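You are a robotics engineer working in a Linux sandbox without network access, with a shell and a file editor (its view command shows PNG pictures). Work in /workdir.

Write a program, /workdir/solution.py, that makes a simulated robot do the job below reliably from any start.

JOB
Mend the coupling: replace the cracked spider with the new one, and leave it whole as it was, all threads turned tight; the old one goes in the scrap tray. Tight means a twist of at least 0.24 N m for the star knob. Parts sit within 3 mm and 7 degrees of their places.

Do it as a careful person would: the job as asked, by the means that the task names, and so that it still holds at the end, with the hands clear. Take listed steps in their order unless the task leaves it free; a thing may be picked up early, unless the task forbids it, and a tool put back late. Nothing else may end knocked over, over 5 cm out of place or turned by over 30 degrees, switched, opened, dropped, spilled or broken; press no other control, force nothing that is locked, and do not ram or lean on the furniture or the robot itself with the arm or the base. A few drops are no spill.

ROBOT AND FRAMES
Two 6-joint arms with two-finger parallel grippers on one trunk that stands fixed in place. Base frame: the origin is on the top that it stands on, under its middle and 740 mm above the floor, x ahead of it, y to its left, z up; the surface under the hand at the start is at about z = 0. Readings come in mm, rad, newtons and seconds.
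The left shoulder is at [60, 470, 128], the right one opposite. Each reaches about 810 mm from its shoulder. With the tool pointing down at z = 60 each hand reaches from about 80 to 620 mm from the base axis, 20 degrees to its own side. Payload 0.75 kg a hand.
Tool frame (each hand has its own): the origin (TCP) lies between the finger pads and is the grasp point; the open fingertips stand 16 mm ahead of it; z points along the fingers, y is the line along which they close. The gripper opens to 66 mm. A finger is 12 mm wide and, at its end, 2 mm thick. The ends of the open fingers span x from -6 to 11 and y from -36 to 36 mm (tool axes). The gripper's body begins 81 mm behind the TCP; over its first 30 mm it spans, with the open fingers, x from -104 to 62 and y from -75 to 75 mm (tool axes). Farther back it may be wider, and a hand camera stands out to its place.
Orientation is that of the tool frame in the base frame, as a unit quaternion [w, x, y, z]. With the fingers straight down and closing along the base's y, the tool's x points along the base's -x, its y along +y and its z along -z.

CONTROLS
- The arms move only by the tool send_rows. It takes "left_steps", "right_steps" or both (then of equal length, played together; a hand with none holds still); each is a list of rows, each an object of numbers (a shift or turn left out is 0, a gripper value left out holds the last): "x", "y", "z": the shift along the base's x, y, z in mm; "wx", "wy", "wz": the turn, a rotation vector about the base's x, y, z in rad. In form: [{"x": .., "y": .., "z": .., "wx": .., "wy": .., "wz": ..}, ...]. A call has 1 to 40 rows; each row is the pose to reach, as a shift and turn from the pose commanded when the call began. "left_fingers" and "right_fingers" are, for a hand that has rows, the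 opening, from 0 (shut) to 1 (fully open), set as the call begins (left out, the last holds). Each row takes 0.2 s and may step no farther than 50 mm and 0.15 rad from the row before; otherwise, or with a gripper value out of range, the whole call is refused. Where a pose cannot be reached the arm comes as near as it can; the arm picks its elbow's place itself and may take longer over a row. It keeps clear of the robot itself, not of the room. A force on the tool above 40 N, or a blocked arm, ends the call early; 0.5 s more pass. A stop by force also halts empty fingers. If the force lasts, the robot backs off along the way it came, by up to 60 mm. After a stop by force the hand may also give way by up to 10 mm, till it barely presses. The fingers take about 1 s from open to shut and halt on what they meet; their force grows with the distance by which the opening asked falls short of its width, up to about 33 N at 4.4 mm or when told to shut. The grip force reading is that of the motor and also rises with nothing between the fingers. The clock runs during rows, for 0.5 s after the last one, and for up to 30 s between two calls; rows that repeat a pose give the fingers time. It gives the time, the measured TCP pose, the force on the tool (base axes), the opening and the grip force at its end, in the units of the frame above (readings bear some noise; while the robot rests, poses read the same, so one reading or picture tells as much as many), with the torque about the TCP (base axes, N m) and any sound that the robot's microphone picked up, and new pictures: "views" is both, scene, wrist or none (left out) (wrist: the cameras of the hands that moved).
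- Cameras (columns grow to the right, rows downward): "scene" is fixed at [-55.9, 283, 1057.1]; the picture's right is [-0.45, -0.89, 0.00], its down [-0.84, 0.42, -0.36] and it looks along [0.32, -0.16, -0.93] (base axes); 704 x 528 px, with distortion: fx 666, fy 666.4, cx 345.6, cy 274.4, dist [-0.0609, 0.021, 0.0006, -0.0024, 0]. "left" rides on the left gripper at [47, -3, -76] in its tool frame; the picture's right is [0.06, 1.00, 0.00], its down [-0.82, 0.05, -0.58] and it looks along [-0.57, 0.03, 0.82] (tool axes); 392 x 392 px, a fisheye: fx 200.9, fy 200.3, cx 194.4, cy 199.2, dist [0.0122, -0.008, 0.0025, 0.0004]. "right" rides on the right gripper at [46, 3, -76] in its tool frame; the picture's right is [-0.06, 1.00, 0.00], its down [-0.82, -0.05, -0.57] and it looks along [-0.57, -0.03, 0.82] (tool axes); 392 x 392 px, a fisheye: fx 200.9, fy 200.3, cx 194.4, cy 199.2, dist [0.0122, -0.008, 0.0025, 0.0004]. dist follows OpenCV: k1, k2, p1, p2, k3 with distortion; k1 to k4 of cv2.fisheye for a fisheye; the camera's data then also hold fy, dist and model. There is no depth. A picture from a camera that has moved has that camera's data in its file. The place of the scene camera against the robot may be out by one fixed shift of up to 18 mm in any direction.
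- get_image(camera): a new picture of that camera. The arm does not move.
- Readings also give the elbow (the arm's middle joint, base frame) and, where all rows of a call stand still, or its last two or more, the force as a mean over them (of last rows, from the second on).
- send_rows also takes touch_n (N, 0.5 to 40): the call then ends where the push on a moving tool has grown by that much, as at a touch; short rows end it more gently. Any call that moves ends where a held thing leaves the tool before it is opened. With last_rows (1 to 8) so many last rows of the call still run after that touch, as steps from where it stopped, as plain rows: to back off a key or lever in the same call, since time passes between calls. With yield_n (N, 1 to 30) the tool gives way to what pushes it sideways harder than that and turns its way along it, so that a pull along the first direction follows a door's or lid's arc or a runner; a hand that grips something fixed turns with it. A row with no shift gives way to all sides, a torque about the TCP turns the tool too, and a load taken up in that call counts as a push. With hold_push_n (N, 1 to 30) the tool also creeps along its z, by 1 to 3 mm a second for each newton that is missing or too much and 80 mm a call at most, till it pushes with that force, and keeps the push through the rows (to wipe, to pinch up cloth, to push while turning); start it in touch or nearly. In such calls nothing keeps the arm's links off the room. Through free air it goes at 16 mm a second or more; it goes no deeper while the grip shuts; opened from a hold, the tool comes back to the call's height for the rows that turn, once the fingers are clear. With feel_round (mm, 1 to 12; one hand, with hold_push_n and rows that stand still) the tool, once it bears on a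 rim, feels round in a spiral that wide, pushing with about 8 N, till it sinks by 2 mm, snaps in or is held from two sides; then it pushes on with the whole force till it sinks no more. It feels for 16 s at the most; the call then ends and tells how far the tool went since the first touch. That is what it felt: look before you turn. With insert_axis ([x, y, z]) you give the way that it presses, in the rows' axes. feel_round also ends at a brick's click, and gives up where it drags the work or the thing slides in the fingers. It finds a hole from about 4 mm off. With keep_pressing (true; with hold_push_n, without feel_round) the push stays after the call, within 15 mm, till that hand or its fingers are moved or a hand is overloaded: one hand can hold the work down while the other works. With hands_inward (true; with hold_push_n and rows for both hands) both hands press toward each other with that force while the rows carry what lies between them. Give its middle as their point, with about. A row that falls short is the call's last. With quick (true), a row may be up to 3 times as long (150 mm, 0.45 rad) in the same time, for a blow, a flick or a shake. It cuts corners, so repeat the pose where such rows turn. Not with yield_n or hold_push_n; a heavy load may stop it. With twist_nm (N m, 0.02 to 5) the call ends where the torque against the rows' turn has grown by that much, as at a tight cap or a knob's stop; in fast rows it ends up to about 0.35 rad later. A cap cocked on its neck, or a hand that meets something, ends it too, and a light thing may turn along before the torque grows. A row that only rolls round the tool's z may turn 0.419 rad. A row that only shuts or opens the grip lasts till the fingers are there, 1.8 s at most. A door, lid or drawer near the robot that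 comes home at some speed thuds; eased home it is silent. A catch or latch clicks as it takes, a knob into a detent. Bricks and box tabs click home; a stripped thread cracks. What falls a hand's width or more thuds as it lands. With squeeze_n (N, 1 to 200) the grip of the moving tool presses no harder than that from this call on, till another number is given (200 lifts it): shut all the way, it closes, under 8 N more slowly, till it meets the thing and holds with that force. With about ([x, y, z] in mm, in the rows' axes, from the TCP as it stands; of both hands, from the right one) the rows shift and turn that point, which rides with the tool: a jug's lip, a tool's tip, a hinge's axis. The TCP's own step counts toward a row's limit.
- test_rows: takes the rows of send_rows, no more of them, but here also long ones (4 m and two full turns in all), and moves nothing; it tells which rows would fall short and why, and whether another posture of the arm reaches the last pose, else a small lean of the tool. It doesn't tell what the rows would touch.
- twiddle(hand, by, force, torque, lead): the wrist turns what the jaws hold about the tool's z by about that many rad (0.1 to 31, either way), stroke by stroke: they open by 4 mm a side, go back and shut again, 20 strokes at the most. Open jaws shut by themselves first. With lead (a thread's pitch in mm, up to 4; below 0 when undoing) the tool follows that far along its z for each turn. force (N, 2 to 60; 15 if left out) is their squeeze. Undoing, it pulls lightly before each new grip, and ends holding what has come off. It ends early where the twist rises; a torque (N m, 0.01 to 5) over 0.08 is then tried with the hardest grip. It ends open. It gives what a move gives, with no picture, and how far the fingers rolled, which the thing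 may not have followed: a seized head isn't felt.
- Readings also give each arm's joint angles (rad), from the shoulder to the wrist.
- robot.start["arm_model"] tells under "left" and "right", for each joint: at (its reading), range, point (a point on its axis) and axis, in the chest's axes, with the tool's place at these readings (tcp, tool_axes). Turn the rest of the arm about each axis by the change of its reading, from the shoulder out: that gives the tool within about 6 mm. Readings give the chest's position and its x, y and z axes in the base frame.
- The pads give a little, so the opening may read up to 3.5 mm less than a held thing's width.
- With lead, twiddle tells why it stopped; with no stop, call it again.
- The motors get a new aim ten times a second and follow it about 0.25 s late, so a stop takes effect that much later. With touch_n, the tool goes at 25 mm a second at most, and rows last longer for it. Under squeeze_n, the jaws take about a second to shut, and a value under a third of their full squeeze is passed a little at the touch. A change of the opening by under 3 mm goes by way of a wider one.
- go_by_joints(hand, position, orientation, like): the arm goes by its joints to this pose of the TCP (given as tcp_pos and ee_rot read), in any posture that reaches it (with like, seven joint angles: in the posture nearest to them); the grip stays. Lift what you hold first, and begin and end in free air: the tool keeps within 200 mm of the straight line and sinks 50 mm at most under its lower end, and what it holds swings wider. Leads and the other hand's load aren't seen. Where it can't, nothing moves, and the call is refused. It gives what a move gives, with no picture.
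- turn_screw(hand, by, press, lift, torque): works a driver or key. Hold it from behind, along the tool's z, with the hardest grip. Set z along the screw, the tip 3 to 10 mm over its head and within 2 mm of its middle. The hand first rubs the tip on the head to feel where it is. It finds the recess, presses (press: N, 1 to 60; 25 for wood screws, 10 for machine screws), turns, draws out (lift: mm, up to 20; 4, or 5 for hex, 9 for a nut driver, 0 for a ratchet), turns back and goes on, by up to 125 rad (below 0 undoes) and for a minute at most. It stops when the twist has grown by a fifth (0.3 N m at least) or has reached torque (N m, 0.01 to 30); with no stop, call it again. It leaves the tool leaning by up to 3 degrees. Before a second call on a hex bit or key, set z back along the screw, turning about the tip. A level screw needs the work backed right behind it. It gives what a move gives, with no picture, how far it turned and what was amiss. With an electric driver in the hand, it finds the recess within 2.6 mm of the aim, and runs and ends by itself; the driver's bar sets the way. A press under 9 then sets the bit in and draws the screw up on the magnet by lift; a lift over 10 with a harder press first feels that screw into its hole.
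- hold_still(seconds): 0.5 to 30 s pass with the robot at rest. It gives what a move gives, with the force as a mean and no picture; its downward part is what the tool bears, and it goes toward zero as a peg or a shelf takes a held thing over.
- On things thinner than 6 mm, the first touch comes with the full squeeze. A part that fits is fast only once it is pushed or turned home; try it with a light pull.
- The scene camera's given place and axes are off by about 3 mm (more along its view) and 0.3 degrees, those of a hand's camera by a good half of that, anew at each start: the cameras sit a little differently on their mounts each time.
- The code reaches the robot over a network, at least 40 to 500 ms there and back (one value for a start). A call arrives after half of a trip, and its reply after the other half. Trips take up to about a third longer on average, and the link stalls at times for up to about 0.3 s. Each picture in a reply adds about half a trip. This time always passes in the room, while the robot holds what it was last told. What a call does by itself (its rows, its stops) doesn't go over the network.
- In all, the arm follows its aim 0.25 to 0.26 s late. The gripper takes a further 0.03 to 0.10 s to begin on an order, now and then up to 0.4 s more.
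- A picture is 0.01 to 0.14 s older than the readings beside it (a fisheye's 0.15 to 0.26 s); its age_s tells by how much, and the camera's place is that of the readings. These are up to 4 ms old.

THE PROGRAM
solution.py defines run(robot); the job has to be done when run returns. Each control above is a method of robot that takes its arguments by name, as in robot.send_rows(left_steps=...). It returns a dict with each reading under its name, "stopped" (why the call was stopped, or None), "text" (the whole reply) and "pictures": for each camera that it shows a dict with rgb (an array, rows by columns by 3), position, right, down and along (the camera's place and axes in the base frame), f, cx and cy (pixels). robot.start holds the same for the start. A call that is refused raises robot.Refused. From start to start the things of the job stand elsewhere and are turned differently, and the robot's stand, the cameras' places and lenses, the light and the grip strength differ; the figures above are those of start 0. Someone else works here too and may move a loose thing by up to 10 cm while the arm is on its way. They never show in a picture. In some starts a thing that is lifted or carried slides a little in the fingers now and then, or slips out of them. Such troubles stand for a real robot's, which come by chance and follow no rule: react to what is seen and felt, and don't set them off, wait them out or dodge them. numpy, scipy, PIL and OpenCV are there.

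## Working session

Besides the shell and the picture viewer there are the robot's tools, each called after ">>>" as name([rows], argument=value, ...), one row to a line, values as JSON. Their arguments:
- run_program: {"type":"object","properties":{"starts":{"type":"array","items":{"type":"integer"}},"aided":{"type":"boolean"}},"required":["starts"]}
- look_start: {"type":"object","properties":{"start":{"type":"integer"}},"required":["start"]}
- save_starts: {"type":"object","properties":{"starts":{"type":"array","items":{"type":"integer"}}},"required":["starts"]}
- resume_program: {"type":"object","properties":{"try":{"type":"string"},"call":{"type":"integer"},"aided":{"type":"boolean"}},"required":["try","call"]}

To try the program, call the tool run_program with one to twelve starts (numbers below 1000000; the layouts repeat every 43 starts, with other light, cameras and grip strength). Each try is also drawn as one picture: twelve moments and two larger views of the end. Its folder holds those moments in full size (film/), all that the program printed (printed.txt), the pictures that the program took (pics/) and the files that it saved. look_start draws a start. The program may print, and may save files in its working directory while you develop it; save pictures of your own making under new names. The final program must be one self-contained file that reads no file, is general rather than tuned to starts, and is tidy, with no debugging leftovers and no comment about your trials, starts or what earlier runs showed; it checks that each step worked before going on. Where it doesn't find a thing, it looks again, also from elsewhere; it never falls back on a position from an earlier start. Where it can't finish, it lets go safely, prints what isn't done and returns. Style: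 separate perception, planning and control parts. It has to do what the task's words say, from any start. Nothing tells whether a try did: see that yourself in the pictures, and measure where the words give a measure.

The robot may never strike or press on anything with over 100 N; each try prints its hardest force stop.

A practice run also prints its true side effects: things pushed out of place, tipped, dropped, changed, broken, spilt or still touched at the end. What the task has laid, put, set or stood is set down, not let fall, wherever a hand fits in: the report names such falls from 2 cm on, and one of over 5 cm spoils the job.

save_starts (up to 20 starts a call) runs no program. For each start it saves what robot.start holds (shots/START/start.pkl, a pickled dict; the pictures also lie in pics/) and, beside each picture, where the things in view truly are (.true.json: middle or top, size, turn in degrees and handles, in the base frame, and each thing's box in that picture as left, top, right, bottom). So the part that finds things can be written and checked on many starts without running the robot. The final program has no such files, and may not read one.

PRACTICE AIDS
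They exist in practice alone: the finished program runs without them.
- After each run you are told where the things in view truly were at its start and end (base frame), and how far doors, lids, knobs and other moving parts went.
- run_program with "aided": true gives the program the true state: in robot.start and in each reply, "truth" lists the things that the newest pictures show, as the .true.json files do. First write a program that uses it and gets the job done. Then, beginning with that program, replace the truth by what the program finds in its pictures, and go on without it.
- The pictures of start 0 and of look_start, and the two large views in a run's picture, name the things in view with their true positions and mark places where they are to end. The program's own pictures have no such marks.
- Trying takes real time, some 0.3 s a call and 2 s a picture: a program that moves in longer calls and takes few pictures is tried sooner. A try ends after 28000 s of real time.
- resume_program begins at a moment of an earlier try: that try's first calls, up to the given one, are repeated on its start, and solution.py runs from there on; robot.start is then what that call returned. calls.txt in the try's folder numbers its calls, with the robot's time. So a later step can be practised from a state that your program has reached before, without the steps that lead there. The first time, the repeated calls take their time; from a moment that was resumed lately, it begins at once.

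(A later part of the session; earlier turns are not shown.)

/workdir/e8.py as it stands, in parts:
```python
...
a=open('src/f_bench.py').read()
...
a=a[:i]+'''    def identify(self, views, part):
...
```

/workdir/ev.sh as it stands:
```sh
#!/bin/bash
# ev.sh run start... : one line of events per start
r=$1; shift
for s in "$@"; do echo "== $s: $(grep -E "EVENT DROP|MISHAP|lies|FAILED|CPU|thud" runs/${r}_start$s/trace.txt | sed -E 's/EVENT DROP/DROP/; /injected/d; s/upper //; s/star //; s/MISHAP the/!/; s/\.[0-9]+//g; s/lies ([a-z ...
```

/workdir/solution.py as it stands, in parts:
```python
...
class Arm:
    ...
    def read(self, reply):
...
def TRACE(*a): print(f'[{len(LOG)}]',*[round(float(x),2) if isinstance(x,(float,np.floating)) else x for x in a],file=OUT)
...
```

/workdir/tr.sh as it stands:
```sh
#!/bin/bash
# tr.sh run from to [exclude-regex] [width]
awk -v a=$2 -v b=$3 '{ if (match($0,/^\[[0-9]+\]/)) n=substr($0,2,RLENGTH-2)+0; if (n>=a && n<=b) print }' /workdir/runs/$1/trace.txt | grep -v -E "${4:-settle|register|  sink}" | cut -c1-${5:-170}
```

>>> run_program(starts=[86,87,90,91,92,93,94,95,97,98,99,100], aided=true)

```text
start 86: the program ran to its end; ended at 1230 s after 580 calls; force stops 0; side effects: none; picture: runs/024_start86/film.png
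truly, at the start (base frame, mm): new spider middle [340.0, 231.0, 8.0], turned 11.0 degrees; upper hub middle [245.0, 50.0, 114.0], turned -90.0 degrees; bearing bridge middle [245.0, 50.0, 131.0], turned -90.0 degrees; star knob middle [245.0, 125.0, 148.0], turned -90.0 degrees; star knob middle [245.0, -25.0, 148.0], turned -90.0 degrees; cracked spider middle [245.0, 50.0, 83.0], turned -90.0 degrees; scrap tray top [345.0, -200.0, 4.0], turned -94.0 degrees; scrap tray middle [345.0, -200.0, 15.0], turned -94.0 degrees; leaflet middle [525.0, 298.0, 133.0], turned -93.0 degrees; inner plate middle [305.0, -400.0, 16.0], turned -89.0 degrees; inner plate middle [365.0, -400.0, 16.0], turned -92.0 degrees; plate rest middle [365.0, -400.0, 7.0], turned -90.0 degrees
truly, at the end (base frame, mm): new spider middle [245.0, 50.0, 83.0], turned 90.0 degrees; upper hub middle [245.0, 50.0, 114.0], turned -90.0 degrees; bearing bridge middle [245.0, 50.0, 131.0], turned -90.0 degrees; star knob middle [245.0, 125.0, 147.0], turned 119.0 degrees; star knob middle [245.0, -25.0, 147.0], turned 5.0 degrees; cracked spider middle [345.0, -199.0, 12.0], turned -4.0 degrees; scrap tray top [345.0, -200.0, 4.0], turned -94.0 degrees; inner plate middle [305.0, -400.0, 16.0], turned -89.0 degrees; pin link middle [210.0, -505.0, 23.0], turned -93.0 degrees; inner plate middle [365.0, -400.0, 16.0], turned -92.0 degrees; plate rest middle [365.0, -400.0, 7.0], turned -90.0 degrees; inner plate middle [425.0, -400.0, 16.0], turned -89.0 degrees; pin link middle [210.0, -635.0, 23.0], turned -86.0 degrees; bush link middle [415.0, -520.0, 14.0], turned -88.0 degrees; leaflet middle [525.0, 298.0, 133.0], turned -93.0 degrees; scrap tray middle [345.0, -200.0, 15.0], turned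 -94.0 degrees
The coupling is mended.

start 87: the program ran to its end; ended at 1368 s after 622 calls; force stops 0; side effects: none; picture: runs/024_start87/film.png
truly, at the start (base frame, mm): new spider middle [288.0, 248.0, 8.0], turned -93.0 degrees; upper hub middle [245.0, 50.0, 114.0], turned -90.0 degrees; bearing bridge middle [245.0, 50.0, 131.0], turned -90.0 degrees; star knob middle [245.0, 125.0, 148.0], turned -90.0 degrees; star knob middle [245.0, -25.0, 148.0], turned -90.0 degrees; cracked spider middle [245.0, 50.0, 83.0], turned -90.0 degrees; scrap tray top [345.0, -200.0, 4.0], turned -94.0 degrees; leaflet middle [500.0, 187.0, 133.0], turned -97.0 degrees; inner plate middle [305.0, -400.0, 16.0], turned -89.0 degrees; inner plate middle [365.0, -400.0, 16.0], turned -92.0 degrees; pin link middle [210.0, -505.0, 23.0], turned -93.0 degrees; plate rest middle [365.0, -400.0, 7.0], turned -90.0 degrees; inner plate middle [425.0, -400.0, 16.0], turned -89.0 degrees; bush link middle [415.0, -520.0, 14.0], turned -88.0 degrees; pin link middle [210.0, -635.0, 23.0], turned -86.0 degrees; bush link middle [419.0, -650.0, 14.0], turned -94.0 degrees
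truly, at the end (base frame, mm): new spider middle [245.0, 50.0, 83.0], turned -30.0 degrees; upper hub middle [244.0, 50.0, 114.0], turned -90.0 degrees; bearing bridge middle [244.0, 49.0, 131.0], turned -90.0 degrees; star knob middle [245.0, 125.0, 147.0], turned 61.0 degrees; star knob middle [245.0, -25.0, 147.0], turned 95.0 degrees; cracked spider middle [344.0, -199.0, 12.0], turned -5.0 degrees; scrap tray top [345.0, -200.0, 4.0], turned -94.0 degrees; inner plate middle [305.0, -400.0, 16.0], turned -89.0 degrees; pin link middle [210.0, -505.0, 23.0], turned -93.0 degrees; inner plate middle [365.0, -400.0, 16.0], turned -92.0 degrees; plate rest middle [365.0, -400.0, 7.0], turned -90.0 degrees; inner plate middle [425.0, -400.0, 16.0], turned -89.0 degrees; bush link middle [415.0, -520.0, 14.0], turned -88.0 degrees; pin link middle [210.0, -635.0, 23.0], turned -86.0 degrees; scrap tray middle [345.0, -200.0, 15.0], turned -94.0 degrees; leaflet middle [500.0, 187.0, 133.0], turned -97.0 degrees
The coupling is mended.

start 90: the program ran to its end; ended at 1101 s after 552 calls; force stops 0; side effects: none; picture: runs/024_start90/film.png
truly, at the start (base frame, mm): new spider middle [420.0, 54.0, 8.0], turned 158.0 degrees; upper hub middle [295.0, 100.0, 114.0], turned -90.0 degrees; bearing bridge middle [295.0, 100.0, 131.0], turned -90.0 degrees; star knob middle [295.0, 175.0, 148.0], turned -90.0 degrees; star knob middle [295.0, 25.0, 148.0], turned -90.0 degrees; cracked spider middle [295.0, 100.0, 83.0], turned -90.0 degrees; scrap tray top [395.0, -150.0, 4.0], turned -94.0 degrees; scrap tray middle [395.0, -150.0, 15.0], turned -94.0 degrees; inner plate middle [355.0, -350.0, 16.0], turned -89.0 degrees; leaflet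 middle [623.0, 325.0, 133.0], turned -88.0 degrees; inner plate middle [415.0, -350.0, 16.0], turned -92.0 degrees; plate rest middle [415.0, -350.0, 7.0], turned -90.0 degrees; inner plate middle [475.0, -350.0, 16.0], turned -89.0 degrees
truly, at the end (base frame, mm): new spider middle [295.0, 100.0, 83.0], turned 91.0 degrees; upper hub middle [295.0, 100.0, 114.0], turned -89.0 degrees; bearing bridge middle [295.0, 100.0, 131.0], turned -90.0 degrees; star knob middle [295.0, 175.0, 147.0], turned 12.0 degrees; star knob middle [295.0, 25.0, 147.0], turned 121.0 degrees; cracked spider middle [392.0, -153.0, 12.0], turned 176.0 degrees; scrap tray top [396.0, -149.0, 4.0], turned -94.0 degrees; pin link middle [260.0, -455.0, 23.0], turned -93.0 degrees; inner plate middle [355.0, -350.0, 16.0], turned -89.0 degrees; pin link middle [260.0, -585.0, 23.0], turned -86.0 degrees; inner plate middle [415.0, -350.0, 16.0], turned -92.0 degrees; plate rest middle [415.0, -350.0, 7.0], turned -90.0 degrees; bush link middle [465.0, -470.0, 14.0], turned -88.0 degrees; inner plate middle [475.0, -350.0, 16.0], turned -89.0 degrees; pin cap middle [260.0, -705.0, 8.0], turned 90.0 degrees; bush link middle [469.0, -600.0, 14.0], turned -94.0 degrees
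The coupling is mended.

start 91: the program ran to its end; ended at 1234 s after 566 calls; force stops 0; side effects: none; picture: runs/024_start91/film.png
truly, at the start (base frame, mm): new spider middle [186.0, 90.0, 8.0], turned -154.0 degrees; upper hub middle [295.0, 100.0, 114.0], turned -90.0 degrees; bearing bridge middle [295.0, 100.0, 131.0], turned -90.0 degrees; star knob middle [295.0, 175.0, 148.0], turned -90.0 degrees; star knob middle [295.0, 25.0, 148.0], turned -90.0 degrees; cracked spider middle [295.0, 100.0, 83.0], turned -90.0 degrees; scrap tray top [395.0, -150.0, 4.0], turned -94.0 degrees; scrap tray middle [395.0, -150.0, 15.0], turned -94.0 degrees; leaflet middle [527.0, 304.0, 133.0], turned -109.0 degrees; inner plate middle [355.0, -350.0, 16.0], turned -89.0 degrees; inner plate middle [415.0, -350.0, 16.0], turned -92.0 degrees; plate rest middle [415.0, -350.0, 7.0], turned -90.0 degrees; inner plate middle [475.0, -350.0, 16.0], turned -89.0 degrees
truly, at the end (base frame, mm): new spider middle [295.0, 100.0, 83.0], turned -90.0 degrees; upper hub middle [294.0, 100.0, 114.0], turned -90.0 degrees; bearing bridge middle [294.0, 100.0, 131.0], turned -90.0 degrees; star knob middle [295.0, 175.0, 147.0], turned 70.0 degrees; star knob middle [295.0, 25.0, 147.0], turned 0.0 degrees; cracked spider middle [392.0, -150.0, 12.0], turned -164.0 degrees; scrap tray top [395.0, -150.0, 4.0], turned -94.0 degrees; pin link middle [260.0, -455.0, 23.0], turned -93.0 degrees; inner plate middle [355.0, -350.0, 16.0], turned -89.0 degrees; pin link middle [260.0, -585.0, 23.0], turned -86.0 degrees; inner plate middle [415.0, -350.0, 16.0], turned -92.0 degrees; plate rest middle [415.0, -350.0, 7.0], turned -90.0 degrees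; bush link middle [465.0, -470.0, 14.0], turned -88.0 degrees; inner plate middle [475.0, -350.0, 16.0], turned -89.0 degrees; leaflet middle [527.0, 304.0, 133.0], turned -109.0 degrees; pin cap middle [260.0, -705.0, 8.0], turned 90.0 degrees
The coupling is mended.

start 92: the program ran to its end; ended at 1288 s after 583 calls; force stops 0; side effects: none; picture: runs/024_start92/film.png
truly, at the start (base frame, mm): new spider middle [317.0, -29.0, 8.0], turned -47.0 degrees; upper hub middle [195.0, -50.0, 114.0], turned -90.0 degrees; bearing bridge middle [195.0, -50.0, 131.0], turned -90.0 degrees; star knob middle [195.0, 25.0, 148.0], turned -90.0 degrees; star knob middle [195.0, -125.0, 148.0], turned -90.0 degrees; cracked spider middle [195.0, -50.0, 83.0], turned -90.0 degrees; scrap tray top [295.0, -300.0, 4.0], turned -94.0 degrees; scrap tray middle [295.0, -300.0, 15.0], turned -94.0 degrees; inner plate middle [315.0, -500.0, 16.0], turned -92.0 degrees; inner plate middle [255.0, -500.0, 16.0], turned -89.0 degrees; inner plate middle [375.0, -500.0, 16.0], turned -89.0 degrees; plate rest middle [315.0, -500.0, 7.0], turned -90.0 degrees; leaflet middle [510.0, 23.0, 133.0], turned -90.0 degrees
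truly, at the end (base frame, mm): new spider middle [195.0, -50.0, 83.0], turned -90.0 degrees; upper hub middle [195.0, -50.0, 114.0], turned -91.0 degrees; bearing bridge middle [195.0, -50.0, 131.0], turned -90.0 degrees; star knob middle [195.0, 25.0, 147.0], turned 94.0 degrees; star knob middle [195.0, -125.0, 147.0], turned -53.0 degrees; cracked spider middle [293.0, -299.0, 12.0], turned 176.0 degrees; scrap tray top [295.0, -300.0, 4.0], turned -94.0 degrees; inner plate middle [255.0, -500.0, 16.0], turned -89.0 degrees; inner plate middle [315.0, -500.0, 16.0], turned -92.0 degrees; plate rest middle [315.0, -500.0, 7.0], turned -90.0 degrees; inner plate middle [375.0, -500.0, 16.0], turned -89.0 degrees; scrap tray middle [295.0, -300.0, 15.0], turned -94.0 degrees; pin link middle [160.0, -605.0, 23.0], turned -93.0 degrees; bush link middle [365.0, -620.0, 14.0], turned -88.0 degrees; pin link middle [160.0, -735.0, 23.0], turned -86.0 degrees; bush link middle [369.0, -750.0, 14.0], turned -94.0 degrees
The coupling is mended.

start 93: the program ran to its end; ended at 1176 s after 548 calls; force stops 0; side effects: none; picture: runs/024_start93/film.png
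truly, at the start (base frame, mm): new spider middle [207.0, -3.0, 8.0], turned 108.0 degrees; upper hub middle [295.0, -50.0, 114.0], turned -90.0 degrees; bearing bridge middle [295.0, -50.0, 131.0], turned -90.0 degrees; star knob middle [295.0, 25.0, 148.0], turned -90.0 degrees; star knob middle [295.0, -125.0, 148.0], turned -90.0 degrees; cracked spider middle [295.0, -50.0, 83.0], turned -90.0 degrees; scrap tray top [395.0, -300.0, 4.0], turned -94.0 degrees; scrap tray middle [395.0, -300.0, 15.0], turned -94.0 degrees; leaflet middle [552.0, 223.0, 133.0], turned -96.0 degrees; inner plate middle [355.0, -500.0, 16.0], turned -89.0 degrees
truly, at the end (base frame, mm): new spider middle [295.0, -50.0, 83.0], turned 30.0 degrees; upper hub middle [295.0, -50.0, 114.0], turned -90.0 degrees; bearing bridge middle [295.0, -49.0, 131.0], turned -90.0 degrees; star knob middle [295.0, 25.0, 147.0], turned -3.0 degrees; star knob middle [295.0, -125.0, 147.0], turned 53.0 degrees; cracked spider middle [396.0, -300.0, 12.0], turned -164.0 degrees; scrap tray top [395.0, -300.0, 4.0], turned -94.0 degrees; inner plate middle [355.0, -500.0, 16.0], turned -89.0 degrees; pin link middle [260.0, -605.0, 23.0], turned -93.0 degrees; inner plate middle [415.0, -500.0, 16.0], turned -92.0 degrees; plate rest middle [415.0, -500.0, 7.0], turned -90.0 degrees; scrap tray middle [395.0, -300.0, 15.0], turned -94.0 degrees; inner plate middle [475.0, -500.0, 16.0], turned -89.0 degrees; pin link middle [260.0, -735.0, 23.0], turned -86.0 degrees; bush link middle [465.0, -620.0, 14.0], turned -88.0 degrees; leaflet middle [552.0, 223.0, 133.0], turned -96.0 degrees
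The coupling is mended.

start 94: the program ran to its end; ended at 1260 s after 625 calls; force stops 0; side effects: none; picture: runs/024_start94/film.png
truly, at the start (base frame, mm): new spider middle [252.0, 289.0, 8.0], turned -92.0 degrees; upper hub middle [245.0, 50.0, 114.0], turned -90.0 degrees; bearing bridge middle [245.0, 50.0, 131.0], turned -90.0 degrees; star knob middle [245.0, 125.0, 148.0], turned -90.0 degrees; star knob middle [245.0, -25.0, 148.0], turned -90.0 degrees; cracked spider middle [245.0, 50.0, 83.0], turned -90.0 degrees; scrap tray top [345.0, -200.0, 4.0], turned -94.0 degrees; inner plate middle [305.0, -400.0, 16.0], turned -89.0 degrees; inner plate middle [365.0, -400.0, 16.0], turned -92.0 degrees; pin link middle [210.0, -505.0, 23.0], turned -93.0 degrees; plate rest middle [365.0, -400.0, 7.0], turned -90.0 degrees; inner plate middle [425.0, -400.0, 16.0], turned -89.0 degrees; bush link middle [415.0, -520.0, 14.0], turned -88.0 degrees; leaflet middle [531.0, 246.0, 133.0], turned -87.0 degrees; pin link middle [210.0, -635.0, 23.0], turned -86.0 degrees; bush link middle [419.0, -650.0, 14.0], turned -94.0 degrees
truly, at the end (base frame, mm): new spider middle [245.0, 50.0, 83.0], turned -149.0 degrees; upper hub middle [244.0, 50.0, 114.0], turned -90.0 degrees; bearing bridge middle [244.0, 49.0, 131.0], turned -90.0 degrees; star knob middle [245.0, 125.0, 147.0], turned 58.0 degrees; star knob middle [245.0, -25.0, 147.0], turned 52.0 degrees; cracked spider middle [344.0, -201.0, 12.0], turned -4.0 degrees; scrap tray top [346.0, -199.0, 4.0], turned -94.0 degrees; inner plate middle [305.0, -400.0, 16.0], turned -89.0 degrees; pin link middle [210.0, -505.0, 23.0], turned -93.0 degrees; inner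 plate middle [365.0, -400.0, 16.0], turned -92.0 degrees; plate rest middle [365.0, -400.0, 7.0], turned -90.0 degrees; inner plate middle [425.0, -400.0, 16.0], turned -89.0 degrees; pin link middle [210.0, -635.0, 23.0], turned -86.0 degrees; bush link middle [415.0, -520.0, 14.0], turned -88.0 degrees; scrap tray middle [346.0, -199.0, 15.0], turned -94.0 degrees; leaflet middle [531.0, 246.0, 133.0], turned -87.0 degrees
The coupling is mended.

start 95: the program ran to its end; ended at 1199 s after 577 calls; force stops 0; side effects: none; picture: runs/024_start95/film.png
truly, at the start (base frame, mm): new spider middle [286.0, 268.0, 8.0], turned -23.0 degrees; upper hub middle [295.0, 0.0, 114.0], turned -90.0 degrees; bearing bridge middle [295.0, 0.0, 131.0], turned -90.0 degrees; star knob middle [295.0, 75.0, 148.0], turned -90.0 degrees; star knob middle [295.0, -75.0, 148.0], turned -90.0 degrees; cracked spider middle [295.0, 0.0, 83.0], turned -90.0 degrees; scrap tray top [395.0, -250.0, 4.0], turned -94.0 degrees; leaflet middle [543.0, 129.0, 133.0], turned -98.0 degrees; scrap tray middle [395.0, -250.0, 15.0], turned -94.0 degrees
truly, at the end (base frame, mm): new spider middle [295.0, 0.0, 83.0], turned -31.0 degrees; upper hub middle [295.0, 0.0, 114.0], turned -91.0 degrees; bearing bridge middle [295.0, 0.0, 131.0], turned -90.0 degrees; star knob middle [295.0, 75.0, 147.0], turned 63.0 degrees; star knob middle [295.0, -75.0, 147.0], turned 58.0 degrees; inner plate middle [355.0, -450.0, 16.0], turned -89.0 degrees; pin link middle [260.0, -555.0, 23.0], turned -93.0 degrees; inner plate middle [415.0, -450.0, 16.0], turned -92.0 degrees; plate rest middle [415.0, -450.0, 7.0], turned -90.0 degrees; inner plate middle [475.0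, -450.0, 16.0], turned -89.0 degrees; scrap tray middle [395.0, -250.0, 15.0], turned -94.0 degrees; pin link middle [260.0, -685.0, 23.0], turned -86.0 degrees; bush link middle [465.0, -570.0, 14.0], turned -88.0 degrees; bush link middle [469.0, -700.0, 14.0], turned -94.0 degrees
The coupling is mended.

start 97: the program ran to its end; ended at 1027 s after 544 calls; force stops 0; side effects: none; picture: runs/024_start97/film.png
truly, at the start (base frame, mm): new spider middle [199.0, 165.0, 8.0], turned 145.0 degrees; upper hub middle [195.0, -50.0, 114.0], turned -90.0 degrees; bearing bridge middle [195.0, -50.0, 131.0], turned -90.0 degrees; star knob middle [195.0, 25.0, 148.0], turned -90.0 degrees; star knob middle [195.0, -125.0, 148.0], turned -90.0 degrees; cracked spider middle [195.0, -50.0, 83.0], turned -90.0 degrees; scrap tray top [295.0, -300.0, 4.0], turned -94.0 degrees; scrap tray middle [295.0, -300.0, 15.0], turned -94.0 degrees; inner plate middle [315.0, -500.0, 16.0], turned -92.0 degrees; inner plate middle [255.0, -500.0, 16.0], turned -89.0 degrees; leaflet middle [508.0, 97.0, 133.0], turned -88.0 degrees; plate rest middle [315.0, -500.0, 7.0], turned -90.0 degrees; inner plate middle [375.0, -500.0, 16.0], turned -89.0 degrees
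truly, at the end (base frame, mm): new spider middle [195.0, -50.0, 83.0], turned -90.0 degrees; upper hub middle [195.0, -50.0, 114.0], turned -90.0 degrees; bearing bridge middle [194.0, -50.0, 131.0], turned -90.0 degrees; star knob middle [195.0, 25.0, 147.0], turned 110.0 degrees; star knob middle [195.0, -125.0, 147.0], turned 129.0 degrees; cracked spider middle [295.0, -301.0, 12.0], turned 176.0 degrees; scrap tray top [295.0, -300.0, 4.0], turned -94.0 degrees; inner plate middle [255.0, -500.0, 16.0], turned -89.0 degrees; inner plate middle [315.0, -500.0, 16.0], turned -92.0 degrees; plate rest middle [315.0, -500.0, 7.0], turned -90.0 degrees; inner plate middle [375.0, -500.0, 16.0], turned -89.0 degrees; scrap tray middle [295.0, -300.0, 15.0], turned -94.0 degrees; pin link middle [160.0, -605.0, 23.0], turned -93.0 degrees; bush link middle [365.0, -620.0, 14.0], turned -88.0 degrees; pin link middle [160.0, -735.0, 23.0], turned -86.0 degrees; bush link middle [369.0, -750.0, 14.0], turned -94.0 degrees
The coupling is mended.

start 98: the program ran to its end; ended at 1150 s after 585 calls; force stops 0; side effects: none; picture: runs/024_start98/film.png
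truly, at the start (base frame, mm): new spider middle [275.0, 291.0, 8.0], turned 40.0 degrees; upper hub middle [245.0, 50.0, 114.0], turned -90.0 degrees; bearing bridge middle [245.0, 50.0, 131.0], turned -90.0 degrees; star knob middle [245.0, 125.0, 148.0], turned -90.0 degrees; star knob middle [245.0, -25.0, 148.0], turned -90.0 degrees; cracked spider middle [245.0, 50.0, 83.0], turned -90.0 degrees; scrap tray top [345.0, -200.0, 4.0], turned -94.0 degrees; leaflet middle [515.0, 260.0, 133.0], turned -88.0 degrees; scrap tray middle [345.0, -200.0, 15.0], turned -94.0 degrees
truly, at the end (base frame, mm): new spider middle [245.0, 50.0, 83.0], turned -30.0 degrees; upper hub middle [245.0, 50.0, 114.0], turned -91.0 degrees; bearing bridge middle [244.0, 51.0, 131.0], turned -90.0 degrees; star knob middle [245.0, 125.0, 147.0], turned 62.0 degrees; star knob middle [245.0, -25.0, 147.0], turned 127.0 degrees; cracked spider middle [343.0, -200.0, 12.0], turned 16.0 degrees; scrap tray top [345.0, -200.0, 4.0], turned -94.0 degrees; inner plate middle [305.0, -400.0, 16.0], turned -89.0 degrees; pin link middle [210.0, -505.0, 23.0], turned -93.0 degrees; inner plate middle [365.0, -400.0, 16.0], turned -92.0 degrees; plate rest middle [365.0, -400.0, 7.0], turned -90.0 degrees; inner plate middle [425.0, -400.0, 16.0], turned -89.0 degrees; pin link middle [210.0, -635.0, 23.0], turned -86.0 degrees; bush link middle [415.0, -520.0, 14.0], turned -88.0 degrees; scrap tray middle [345.0, -200.0, 15.0], turned -94.0 degrees; leaflet middle [515.0, 260.0, 133.0], turned -88.0 degrees
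The coupling is mended.

start 99: the program ran to its end; ended at 1123 s after 594 calls; force stops 0; side effects: none; picture: runs/024_start99/film.png
truly, at the start (base frame, mm): new spider middle [126.0, 105.0, 8.0], turned -94.0 degrees; upper hub middle [245.0, 50.0, 114.0], turned -90.0 degrees; bearing bridge middle [245.0, 50.0, 131.0], turned -90.0 degrees; star knob middle [245.0, 125.0, 148.0], turned -90.0 degrees; star knob middle [245.0, -25.0, 148.0], turned -90.0 degrees; cracked spider middle [245.0, 50.0, 83.0], turned -90.0 degrees; scrap tray top [291.0, -109.0, 4.0], turned -175.0 degrees; scrap tray middle [291.0, -109.0, 15.0], turned -175.0 degrees; leaflet middle [544.0, 239.0, 133.0], turned -90.0 degrees; inner plate middle [305.0, -400.0, 16.0], turned -89.0 degrees; inner plate middle [365.0, -400.0, 16.0], turned -92.0 degrees; plate rest middle [365.0, -400.0, 7.0], turned -90.0 degrees
truly, at the end (base frame, mm): new spider middle [245.0, 50.0, 83.0], turned 30.0 degrees; upper hub middle [245.0, 49.0, 114.0], turned -90.0 degrees; bearing bridge middle [245.0, 50.0, 131.0], turned -90.0 degrees; star knob middle [245.0, 125.0, 147.0], turned 118.0 degrees; star knob middle [245.0, -25.0, 147.0], turned 128.0 degrees; cracked spider middle [290.0, -109.0, 12.0], turned -85.0 degrees; scrap tray top [291.0, -109.0, 4.0], turned -175.0 degrees; inner plate middle [305.0, -400.0, 16.0], turned -89.0 degrees; pin link middle [210.0, -505.0, 23.0], turned -93.0 degrees; inner plate middle [365.0, -400.0, 16.0], turned -92.0 degrees; plate rest middle [365.0, -400.0, 7.0], turned -90.0 degrees; inner plate middle [425.0, -400.0, 16.0], turned -89.0 degrees; pin link middle [210.0, -635.0, 23.0], turned -86.0 degrees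; bush link middle [415.0, -520.0, 14.0], turned -88.0 degrees; bush link middle [419.0, -650.0, 14.0], turned -94.0 degrees; leaflet middle [544.0, 239.0, 133.0], turned -90.0 degrees
The coupling is mended.

start 100: the program ran to its end; ended at 1505 s after 740 calls; force stops 0; side effects: none; picture: runs/024_start100/film.png
truly, at the start (base frame, mm): new spider middle [264.0, 176.0, 8.0], turned -114.0 degrees; upper hub middle [295.0, -50.0, 114.0], turned -90.0 degrees; bearing bridge middle [295.0, -50.0, 131.0], turned -90.0 degrees; star knob middle [295.0, 25.0, 148.0], turned -90.0 degrees; star knob middle [295.0, -125.0, 148.0], turned -90.0 degrees; cracked spider middle [295.0, -50.0, 83.0], turned -90.0 degrees; scrap tray top [395.0, -300.0, 4.0], turned -94.0 degrees; scrap tray middle [395.0, -300.0, 15.0], turned -94.0 degrees; inner plate middle [355.0, -500.0, 16.0], turned -89.0 degrees; inner plate middle [415.0, -500.0, 16.0], turned -92.0 degrees; plate rest middle [415.0, -500.0, 7.0], turned -90.0 degrees
truly, at the end (base frame, mm): new spider middle [295.0, -50.0, 83.0], turned 30.0 degrees; upper hub middle [295.0, -50.0, 114.0], turned 31.0 degrees; bearing bridge middle [294.0, -50.0, 131.0], turned -90.0 degrees; star knob middle [295.0, 25.0, 147.0], turned 59.0 degrees; star knob middle [295.0, -125.0, 147.0], turned 120.0 degrees; cracked spider middle [393.0, -299.0, 12.0], turned 176.0 degrees; scrap tray top [396.0, -300.0, 4.0], turned -94.0 degrees; inner plate middle [355.0, -500.0, 16.0], turned -89.0 degrees; pin link middle [260.0, -605.0, 23.0], turned -93.0 degrees; inner plate middle [415.0, -500.0, 16.0], turned -92.0 degrees; plate rest middle [415.0, -500.0, 7.0], turned -90.0 degrees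; scrap tray middle [396.0, -300.0, 15.0], turned -94.0 degrees; inner plate middle [475.0, -500.0, 16.0], turned -89.0 degrees; pin link middle [260.0, -735.0, 23.0], turned -86.0 degrees; bush link middle [465.0, -620.0, 14.0], turned -88.0 degrees
The coupling is mended.
```

```bash
cd /workdir && ./ev.sh 024 86 87 90 91 92 93 94 95 97 98 99 100; for s in 87 92; do echo == $s; grep -n -E "tight \[" runs/024_start$s/trace.txt | cut -c1-140; done; grep "TRUTH cracked" runs/024_start95/trace.txt | tail -3
```

```text
== 86: 580:CPU 21;
== 87: 275:! new spider is not where it was;622:CPU 24;
== 90: 175:! hub is no longer in the fingers;187:hub@ 0;273:! hub is not where it was;285:hub@ 0;552:CPU 26;
== 91: 566:CPU 21;
== 92: 160:thud;160:! right arm was stopped: stopped in row 15 (right hand): the held thing left the tool; the commanded pose is now the measured one;170:bridge@ 0;177:right knob@ 0;190:! right arm was stopped: stopped in row 13 (right hand): the held thing left the tool; the commanded pose is now the measured one;201:hub@ 0;205:new spider@ 0;583:CPU 30;
== 93: 548:CPU 21;
== 94: 625:CPU 23;
== 95: 577:CPU 22;
== 97: 544:CPU 21;
== 98: 157:thud;157:! left arm was stopped: stopped in row 13 (left hand): the held thing left the tool; the commanded pose is now the measured one;167:bridge@ 0;173:left knob@ 0;283:! hub is not where it was;295:hub@ 0;585:CPU 30;
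== 99: 594:CPU 22;
== 100: 308:! right arm was stopped: stopped in row 10 (right hand): the held thing left the tool; the commanded pose is now the measured one;321:hub@ 0;325:bridge@ 0;331:right knob@ 0;416:! hub did not go home;429:hub@ 0;740:CPU 38;
== 87
769:[463] tight [0.   0.03 0.07 0.03 0.05 0.03 0.07 0.07 0.03 0.04 0.06 0.03] 30.9 142.73 167.03 [ 0.2 -0.4 -6.4]
816:[509] tight [0.   0.32 0.52 0.52] 30.6 136.34 159.68 [ 0.  -0.5 -4.9]
911:[569] tight [0.   0.07 0.04 0.05 0.04 0.1  0.09 0.06 0.05 0.07 0.07 0.08] 30.5 140.27 163.24 [-2.6 -6.  -8. ]
962:[617] tight [0.   0.29 0.52 0.59] 30.5 133.77 156.41 [ -3.5 -11.1 -10.2]
== 92
685:[417] tight [0.   0.05 0.05 0.07 0.04 0.07 0.04 0.05 0.07 0.04 0.07 0.04] 30.8 144.12 166.85 [-1.3  2.8 -3.6]
729:[461] tight [0.   0.3  0.49 0.56] 30.5 137.39 161.19 [-2.1  4.4 -7.8]
836:[530] tight [0.   0.08 0.03 0.06 0.1  0.08 0.07 0.08 0.1  0.04 0.09 0.04] 30.6 142.38 165.34 [ 2.   2.5 -4.4]
888:[578] tight [0.   0.27 0.58 0.58] 30.7 135.53 157.92 [ 1.  -2.1 -4.8]
[249]    TRUTH cracked spider (394.0, -251.0, 15.0) -4.0 2 [5.0, 24.0]
[250]    TRUTH cracked spider (394.0, -251.0, 13.0) -4.0 2 [4.0, 23.0]
[252]    TRUTH cracked spider (394.0, -251.0, 12.0) -4.0 0 [4.0, 20.0]
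```

View /workdir/runs/024_start95/film.png

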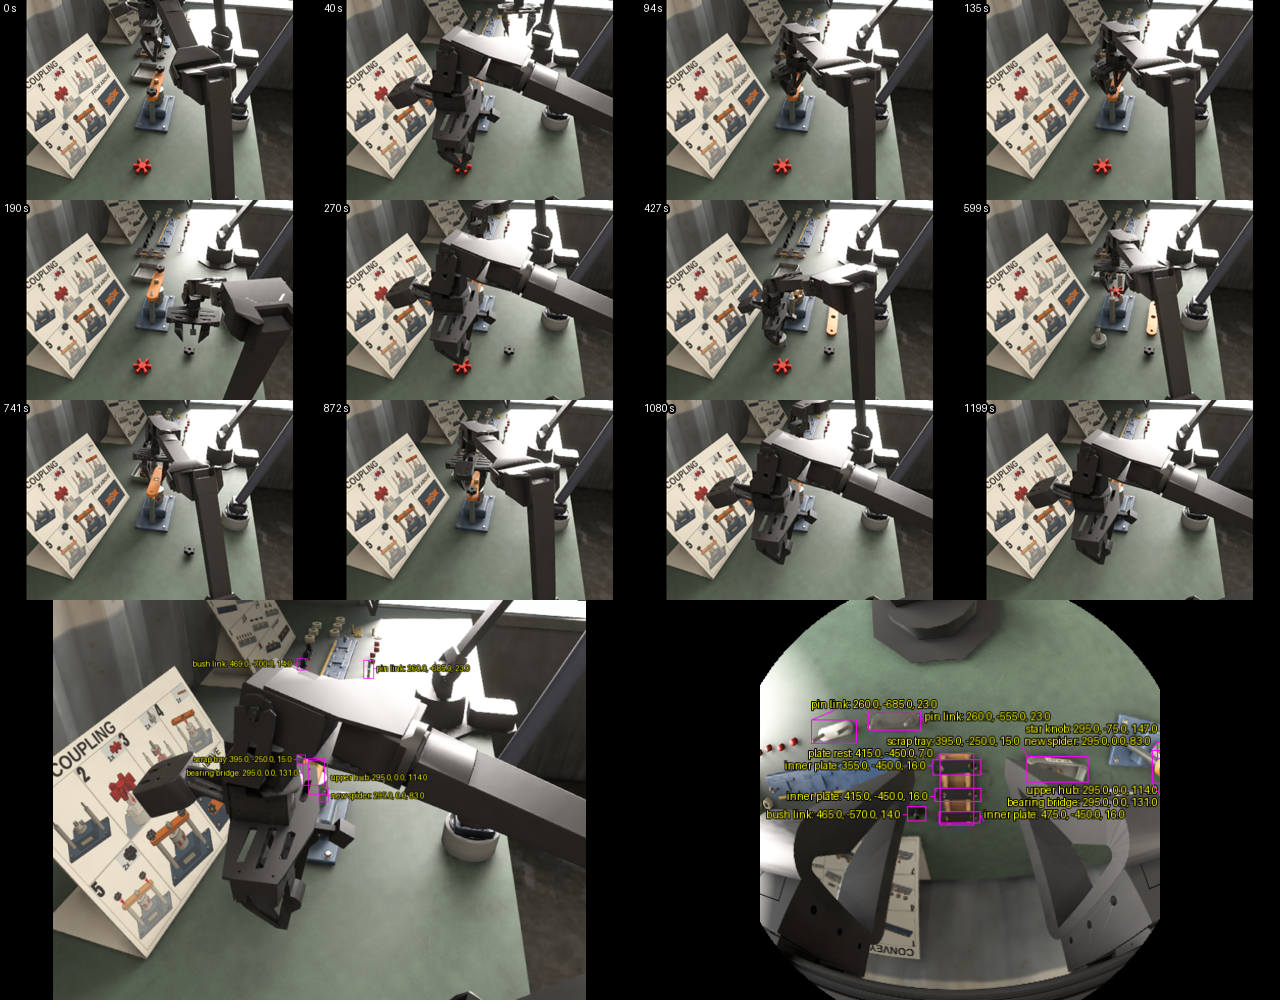

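```bash
cd /workdir && for a in "87 596 622" "92 445 466" "86 560 580"; do set -- $a; echo "== $1"; ./tr.sh 024_start$1 $2 $3 'register|route|settle|sink|match|at grip|back' 110 | grep -v -E "spider|hub|bridge|tray|leaflet" | tail -14; done
```

```text
== 87
[598]    TRUTH star knob (245.0, -25.0, 148.0) -139.0 0 [137.0, 158.0]
[598] clasp right star knob 31.0 [-3.4 -8.1 -0.1]
[600] EVENT send_rows 1322.7 [234.8, 438.4, 287.0] [240.9, -21.8, 158.5] stopped in row 10 (right hand): the t
[600]    TRUTH star knob (245.0, -25.0, 147.0) 97.0 0 [137.0, 158.0]
[600] stroke 133.67 [239.19 -26.39 157.6 ] -0.41 [-2.6 -2.9 -1.2] -0.41
[613] clasp right star knob 30.5 [-2.2 -5.2  1.9]
[617]    TRUTH star knob (245.0, -25.0, 147.0) 95.0 0 [137.0, 158.0]
[617] tight [0.   0.29 0.52 0.59] 30.5 133.77 156.41 [ -3.5 -11.1 -10.2]
[621] seated right star knob [-0.72 -0.02 -3.28]
[621] STEP move the hands clear 1128.0 1358.8
[622] CPU 24.38
== 92
[445] EVENT send_rows 994.7 [200.3, 32.1, 157.4] [230.0, -444.8, 283.7] stopped in row 9 (left hand): the torq
[445]    TRUTH star knob (195.0, 25.0, 147.0) 97.0 0 [137.0, 158.0]
[445] stroke 137.6 [199.17  27.1  160.6 ] -0.4 [-0.2  3.  -0.1] 0.85
[457] clasp left star knob 30.5 [-1.8  3.   1.1]
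[460]    TRUTH star knob (195.0, 25.0, 147.0) 96.0 0 [137.0, 158.0]
[461]    TRUTH star knob (195.0, 25.0, 147.0) 94.0 0 [137.0, 158.0]
[461] tight [0.   0.3  0.49 0.56] 30.5 137.39 161.19 [-2.1  4.4 -7.8]
[465] seated left star knob [-0.48 -0.24  0.25]
[465] STEP screw the right star knob tight 1027.3 792.6
[465] fetch right star knob [0.04, 3.63, 0.04]
[465] hold right 90.24 0.0 [ 0.  0. 24.]
== 86
[571] clasp right star knob 30.8 [3.  6.6 6. ]
[575]    TRUTH star knob (245.0, -25.0, 147.0) 5.0 0 [137.0, 158.0]
[575] tight [0.   0.32 0.56 0.61] 30.8 135.12 157.58 [ 0.7 -3.2 -7.8]
[579] seated right star knob [-1.11  0.59 -1.78]
[579] STEP move the hands clear 1002.6 1221.5
[580] CPU 21.89
```

```bash
cd /workdir && ./tr.sh 024_start100 304 450 'register|route|settle|sink|match|at grip|back|clasp|lifted|spot|fetch|hold|identify' 110 | grep -v -E "TRUTH (new|cracked|bearing|star|scrap|leaf)" | awk '!/TRUTH/ {if (t) print t; t=""; print} /TRUTH/ {t=$0}' | cut -c1-120 | head -70
```

```text
[306]    TRUTH upper hub (226.0, -269.0, 59.0) -120.0 0 [22.0, 96.0]
[307] grip upper hub 84 84 0.72 [-0.01 -0.11 37.33] [-0.55  0.18] -179.83
[308] EVENT send_rows 625.6 [229.9, 432.0, 284.4] [228.1, -136.8, 101.1] stopped in row 10 (right hand): the h
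[308]    TRUTH upper hub (246.0, -218.0, 37.0) -83.0 0 [0.0, 74.0]
[308] MISHAP the right arm was stopped: stopped in row 10 (right hand): the held thing left the tool; the comm
[310] HUNT upper hub
[321] jaws 38 0.05 0.01
[321] lies upper hub [ 249.71 -215.27   15.42] 0.0 38.0 rest 0.0
[325] lies bridge [159.18  -0.37   3.67] 0.25 -89.75 rest 0.0
[331] lies right star knob [ 145.59 -167.87   12.65] 0.53 30.12 rest 0.0
[343]    TRUTH upper hub (247.0, -218.0, 59.0) -83.0 0 [21.0, 96.0]
[343] grip upper hub 66 68 0.73 [-0.28 -0.11 36.  ] [-0.9 -0.4] -59.69
[345]    TRUTH upper hub (292.0, -51.0, 150.0) 26.0 0 [113.0, 187.0]
[345] grip upper hub 16 79 0.7 [-0.1   0.23 38.79] [-0.64 -0.56] -59.73
[350]    TRUTH upper hub (295.0, -50.0, 128.0) 23.0 1 [91.0, 166.0]
[352] grip upper hub 25 70 0.67 [ 0.7   0.13 42.35] [-1.62 -0.5 ] -59.7
[352] over seat [ 0.19 -0.12  3.89] [ 0.98  0.02 -0.16]
[359]    TRUTH upper hub (294.0, -50.0, 132.0) 23.0 0 [94.0, 169.0]
[359] grip upper hub 74 74 0.7 [ 0.74  0.13 42.38] [-1.66 -0.51] -59.7
[359] over seat [ 0.63 -0.31  0.24] [ 0.07  0.09 -0.06]
[365]    TRUTH upper hub (296.0, -49.0, 128.0) 23.0 0 [91.0, 165.0]
[366] grip upper hub 14 69 0.64 [ 3.56  0.76 46.43] [-5.03 -1.41] -59.57
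[366] over seat [-1.05 -1.19  1.85] [ 2.97 -0.84  0.4 ]
[369]    TRUTH upper hub (295.0, -47.0, 128.0) 23.0 2 [90.0, 166.0]
[369] offered upper hub 16.05 0.0 0.03
[370]    TRUTH upper hub (295.0, -47.0, 128.0) 24.0 2 [90.0, 166.0]
[370] offered upper hub 15.93 2.0 -0.13
[371]    TRUTH upper hub (295.0, -46.0, 128.0) 26.0 2 [90.0, 166.0]
[371] offered upper hub 16.19 4.0 -0.03
[372]    TRUTH upper hub (295.0, -46.0, 128.0) 22.0 2 [90.0, 166.0]
[372] offered upper hub 15.95 -2.0 0.31
[373]    TRUTH upper hub (294.0, -46.0, 128.0) 20.0 2 [90.0, 166.0]
[373] offered upper hub 15.55 -4.0 0.24
[374]    TRUTH upper hub (294.0, -46.0, 128.0) 19.0 1 [90.0, 166.0]
[374] offered upper hub 15.53 -6.0 0.27
[375]    TRUTH upper hub (293.0, -46.0, 128.0) 17.0 1 [90.0, 165.0]
[375] offered upper hub 15.45 -8.0 0.3
[376]    TRUTH upper hub (291.0, -44.0, 128.0) 28.0 1 [91.0, 166.0]
[376] offered upper hub 15.51 6.0 -0.12
[377]    TRUTH upper hub (291.0, -44.0, 128.0) 30.0 1 [91.0, 166.0]
[377] offered upper hub 15.52 8.0 -0.12
[379]    TRUTH upper hub (293.0, -44.0, 128.0) 23.0 3 [89.0, 166.0]
[379] offered upper hub 14.97 0.0 -0.01
[380]    TRUTH upper hub (292.0, -43.0, 127.0) 22.0 11 [84.0, 170.0]
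[380] offered upper hub 11.36 0.0 0.05
[385]    TRUTH upper hub (295.0, -50.0, 147.0) 23.0 8 [106.0, 189.0]
[385] grip upper hub 41 83 0.69 [ 5.68  0.85 44.05] [-11.56  -1.54] -59.36
[390]    TRUTH upper hub (295.0, -49.0, 131.0) 23.0 1 [94.0, 168.0]
[391] grip upper hub 88 88 0.74 [ 5.61  0.85 44.08] [-11.54  -1.52] -59.36
[391] over seat [ 0.04 -0.44  0.98] [0.02 0.07 0.09]
[394]    TRUTH upper hub (295.0, -48.0, 128.0) 24.0 2 [89.0, 166.0]
[394] offered upper hub 13.94 0.0 0.12
[395]    TRUTH upper hub (295.0, -46.0, 128.0) 25.0 4 [88.0, 167.0]
[395] offered upper hub 14.02 2.0 0.01
[396]    TRUTH upper hub (294.0, -45.0, 128.0) 27.0 4 [88.0, 167.0]
[396] offered upper hub 14.04 4.0 -0.02
[397]    TRUTH upper hub (295.0, -45.0, 128.0) 23.0 5 [88.0, 167.0]
[397] offered upper hub 13.95 -2.0 0.21
[398]    TRUTH upper hub (294.0, -45.0, 127.0) 21.0 5 [88.0, 167.0]
[398] offered upper hub 13.88 -4.0 0.27
[399]    TRUTH upper hub (294.0, -45.0, 128.0) 20.0 4 [88.0, 167.0]
[399] offered upper hub 13.85 -6.0 0.22
[400]    TRUTH upper hub (293.0, -45.0, 128.0) 18.0 4 [88.0, 167.0]
[400] offered upper hub 13.95 -8.0 0.25
[401]    TRUTH upper hub (291.0, -45.0, 128.0) 28.0 5 [88.0, 167.0]
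[401] offered upper hub 14.1 6.0 -0.12
[402]    TRUTH upper hub (291.0, -45.0, 128.0) 30.0 5 [88.0, 167.0]
[402] offered upper hub 14.22 8.0 -0.21
[403]    TRUTH upper hub (293.0, -46.0, 127.0) 24.0 5 [88.0, 167.0]
[403] offered upper hub 13.78 0.0 0.04
```

```bash
cd /workdir && cat > mkfinal.py <<'E'
"""Build the final solution.py: src/ without TRACE lines; report unused or undefined names."""
import glob,ast,builtins,re,sys,collections
text=''.join(open(f).read() for f in sorted(glob.glob('/workdir/src/*.py')))
text=''.join(l for l in text.splitlines(True) if not l.lstrip().startswith('TRACE('))
assert 'TRACE' not in text
tree=ast.parse(text)
loads=collections.Counter(n.id for n in ast.walk(tree) if isinstance(n,ast.Name) and isinstance(n.ctx,ast.Load))
attrs=collections.Counter(n.attr for n in ast.walk(tree) if isinstance(n,ast.Attribute) and isinstance(n.ctx,ast.Load))
stores={n.id for n in ast.walk(tree) if isinstance(n,ast.Name) and isinstance(n.ctx,ast.Store)}
defs={n.name for n in ast.walk(tree) if isinstance(n,(ast.FunctionDef,ast.ClassDef))}
args={n.arg for n in ast.walk(tree) if isinstance(n,ast.arg)}|{n.name for n in ast.walk(tree) if isinstance(n,ast.ExceptHandler)}
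imports={(a.asname or a.name) for n in ast.walk(tree) if isinstance(n,(ast.Import,ast.ImportFrom)) for a in n.names}
print('undefined',[n for n in loads if n not in stores|defs|args|imports and not hasattr(builtins,n)])
print('unused',[n for n in defs|imports|stores if not loads[n] and not attrs[n] and not n.startswith('_') and n!='run'])
print('unread attributes',{n.attr for n in ast.walk(tree) if isinstance(n,ast.Attribute) and isinstance(n.ctx,ast.Store) and not attrs[n.attr]})
glob_names={t.id for n in tree.body if isinstance(n,ast.Assign) for t in ast.walk(n) if isinstance(t,ast.Name) and isinstance(t.ctx,ast.Store)}|{n.name for n in tree.body if isinstance(n,(ast.FunctionDef,ast.ClassDef))}|imports
for f in (n for n in ast.walk(tree) if isinstance(n,ast.FunctionDef)):
    L={n.id for n in ast.walk(f) if isinstance(n,ast.Name) and isinstance(n.ctx,ast.Load)}
    S={n.id for n in ast.walk(f) if isinstance(n,ast.Name) and isinstance(n.ctx,ast.Store)}|{a.arg for a in f.args.args}
    if S-L-{'_','self'}: print('unused in',f.name,S-L-{'_','self'})
    if S&glob_names: print('shadows in',f.name,S&glob_names)
n=[len(l) for l in text.splitlines()]
print(len(n),'lines; over 120:',sum(x>120 for x in n),'over 130:',sum(x>130 for x in n),'max',max(n))
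open(sys.argv[1] if len(sys.argv)>1 else '/workdir/solution.py','w').write(text)
E
python3 mkfinal.py /tmp/final.py; grep -n -E "^(def|    def) .*=.*\):" /tmp/final.py | wc -l
```

```text
undefined []
unused ['on_level']
unread attributes set()
shadows in rounded_box {'x', 'y'}
shadows in part_points {'solid'}
shadows in cast {'solid'}
shadows in outline_of {'solid'}
shadows in find_edges {'line'}
shadows in finger_edges {'run'}
shadows in footprint {'solid'}
shadows in likely_places {'at'}
shadows in best_frame {'x', 'y'}
shadows in assembly {'at', 'solid'}
shadows in hand_points {'x', 'y'}
shadows in plan_spot {'alike'}
shadows in slant_offsets {'solid'}
shadows in plan_drop {'x', 'y'}
shadows in plan_route {'tilt'}
shadows in radius {'solid'}
shadows in tipped {'tilt', 'solid'}
shadows in project {'x', 'y'}
shadows in corners {'solid'}
shadows in __init__ {'at'}
shadows in __init__ {'at'}
shadows in without_known {'solid'}
shadows in fits_at_rest {'at'}
shadows in wrist_angles {'x', 'y'}
shadows in __init__ {'solid'}
shadows in read {'x', 'y'}
shadows in resync {'x', 'y'}
2099 lines; over 120: 82 over 130: 28 max 149
47
```

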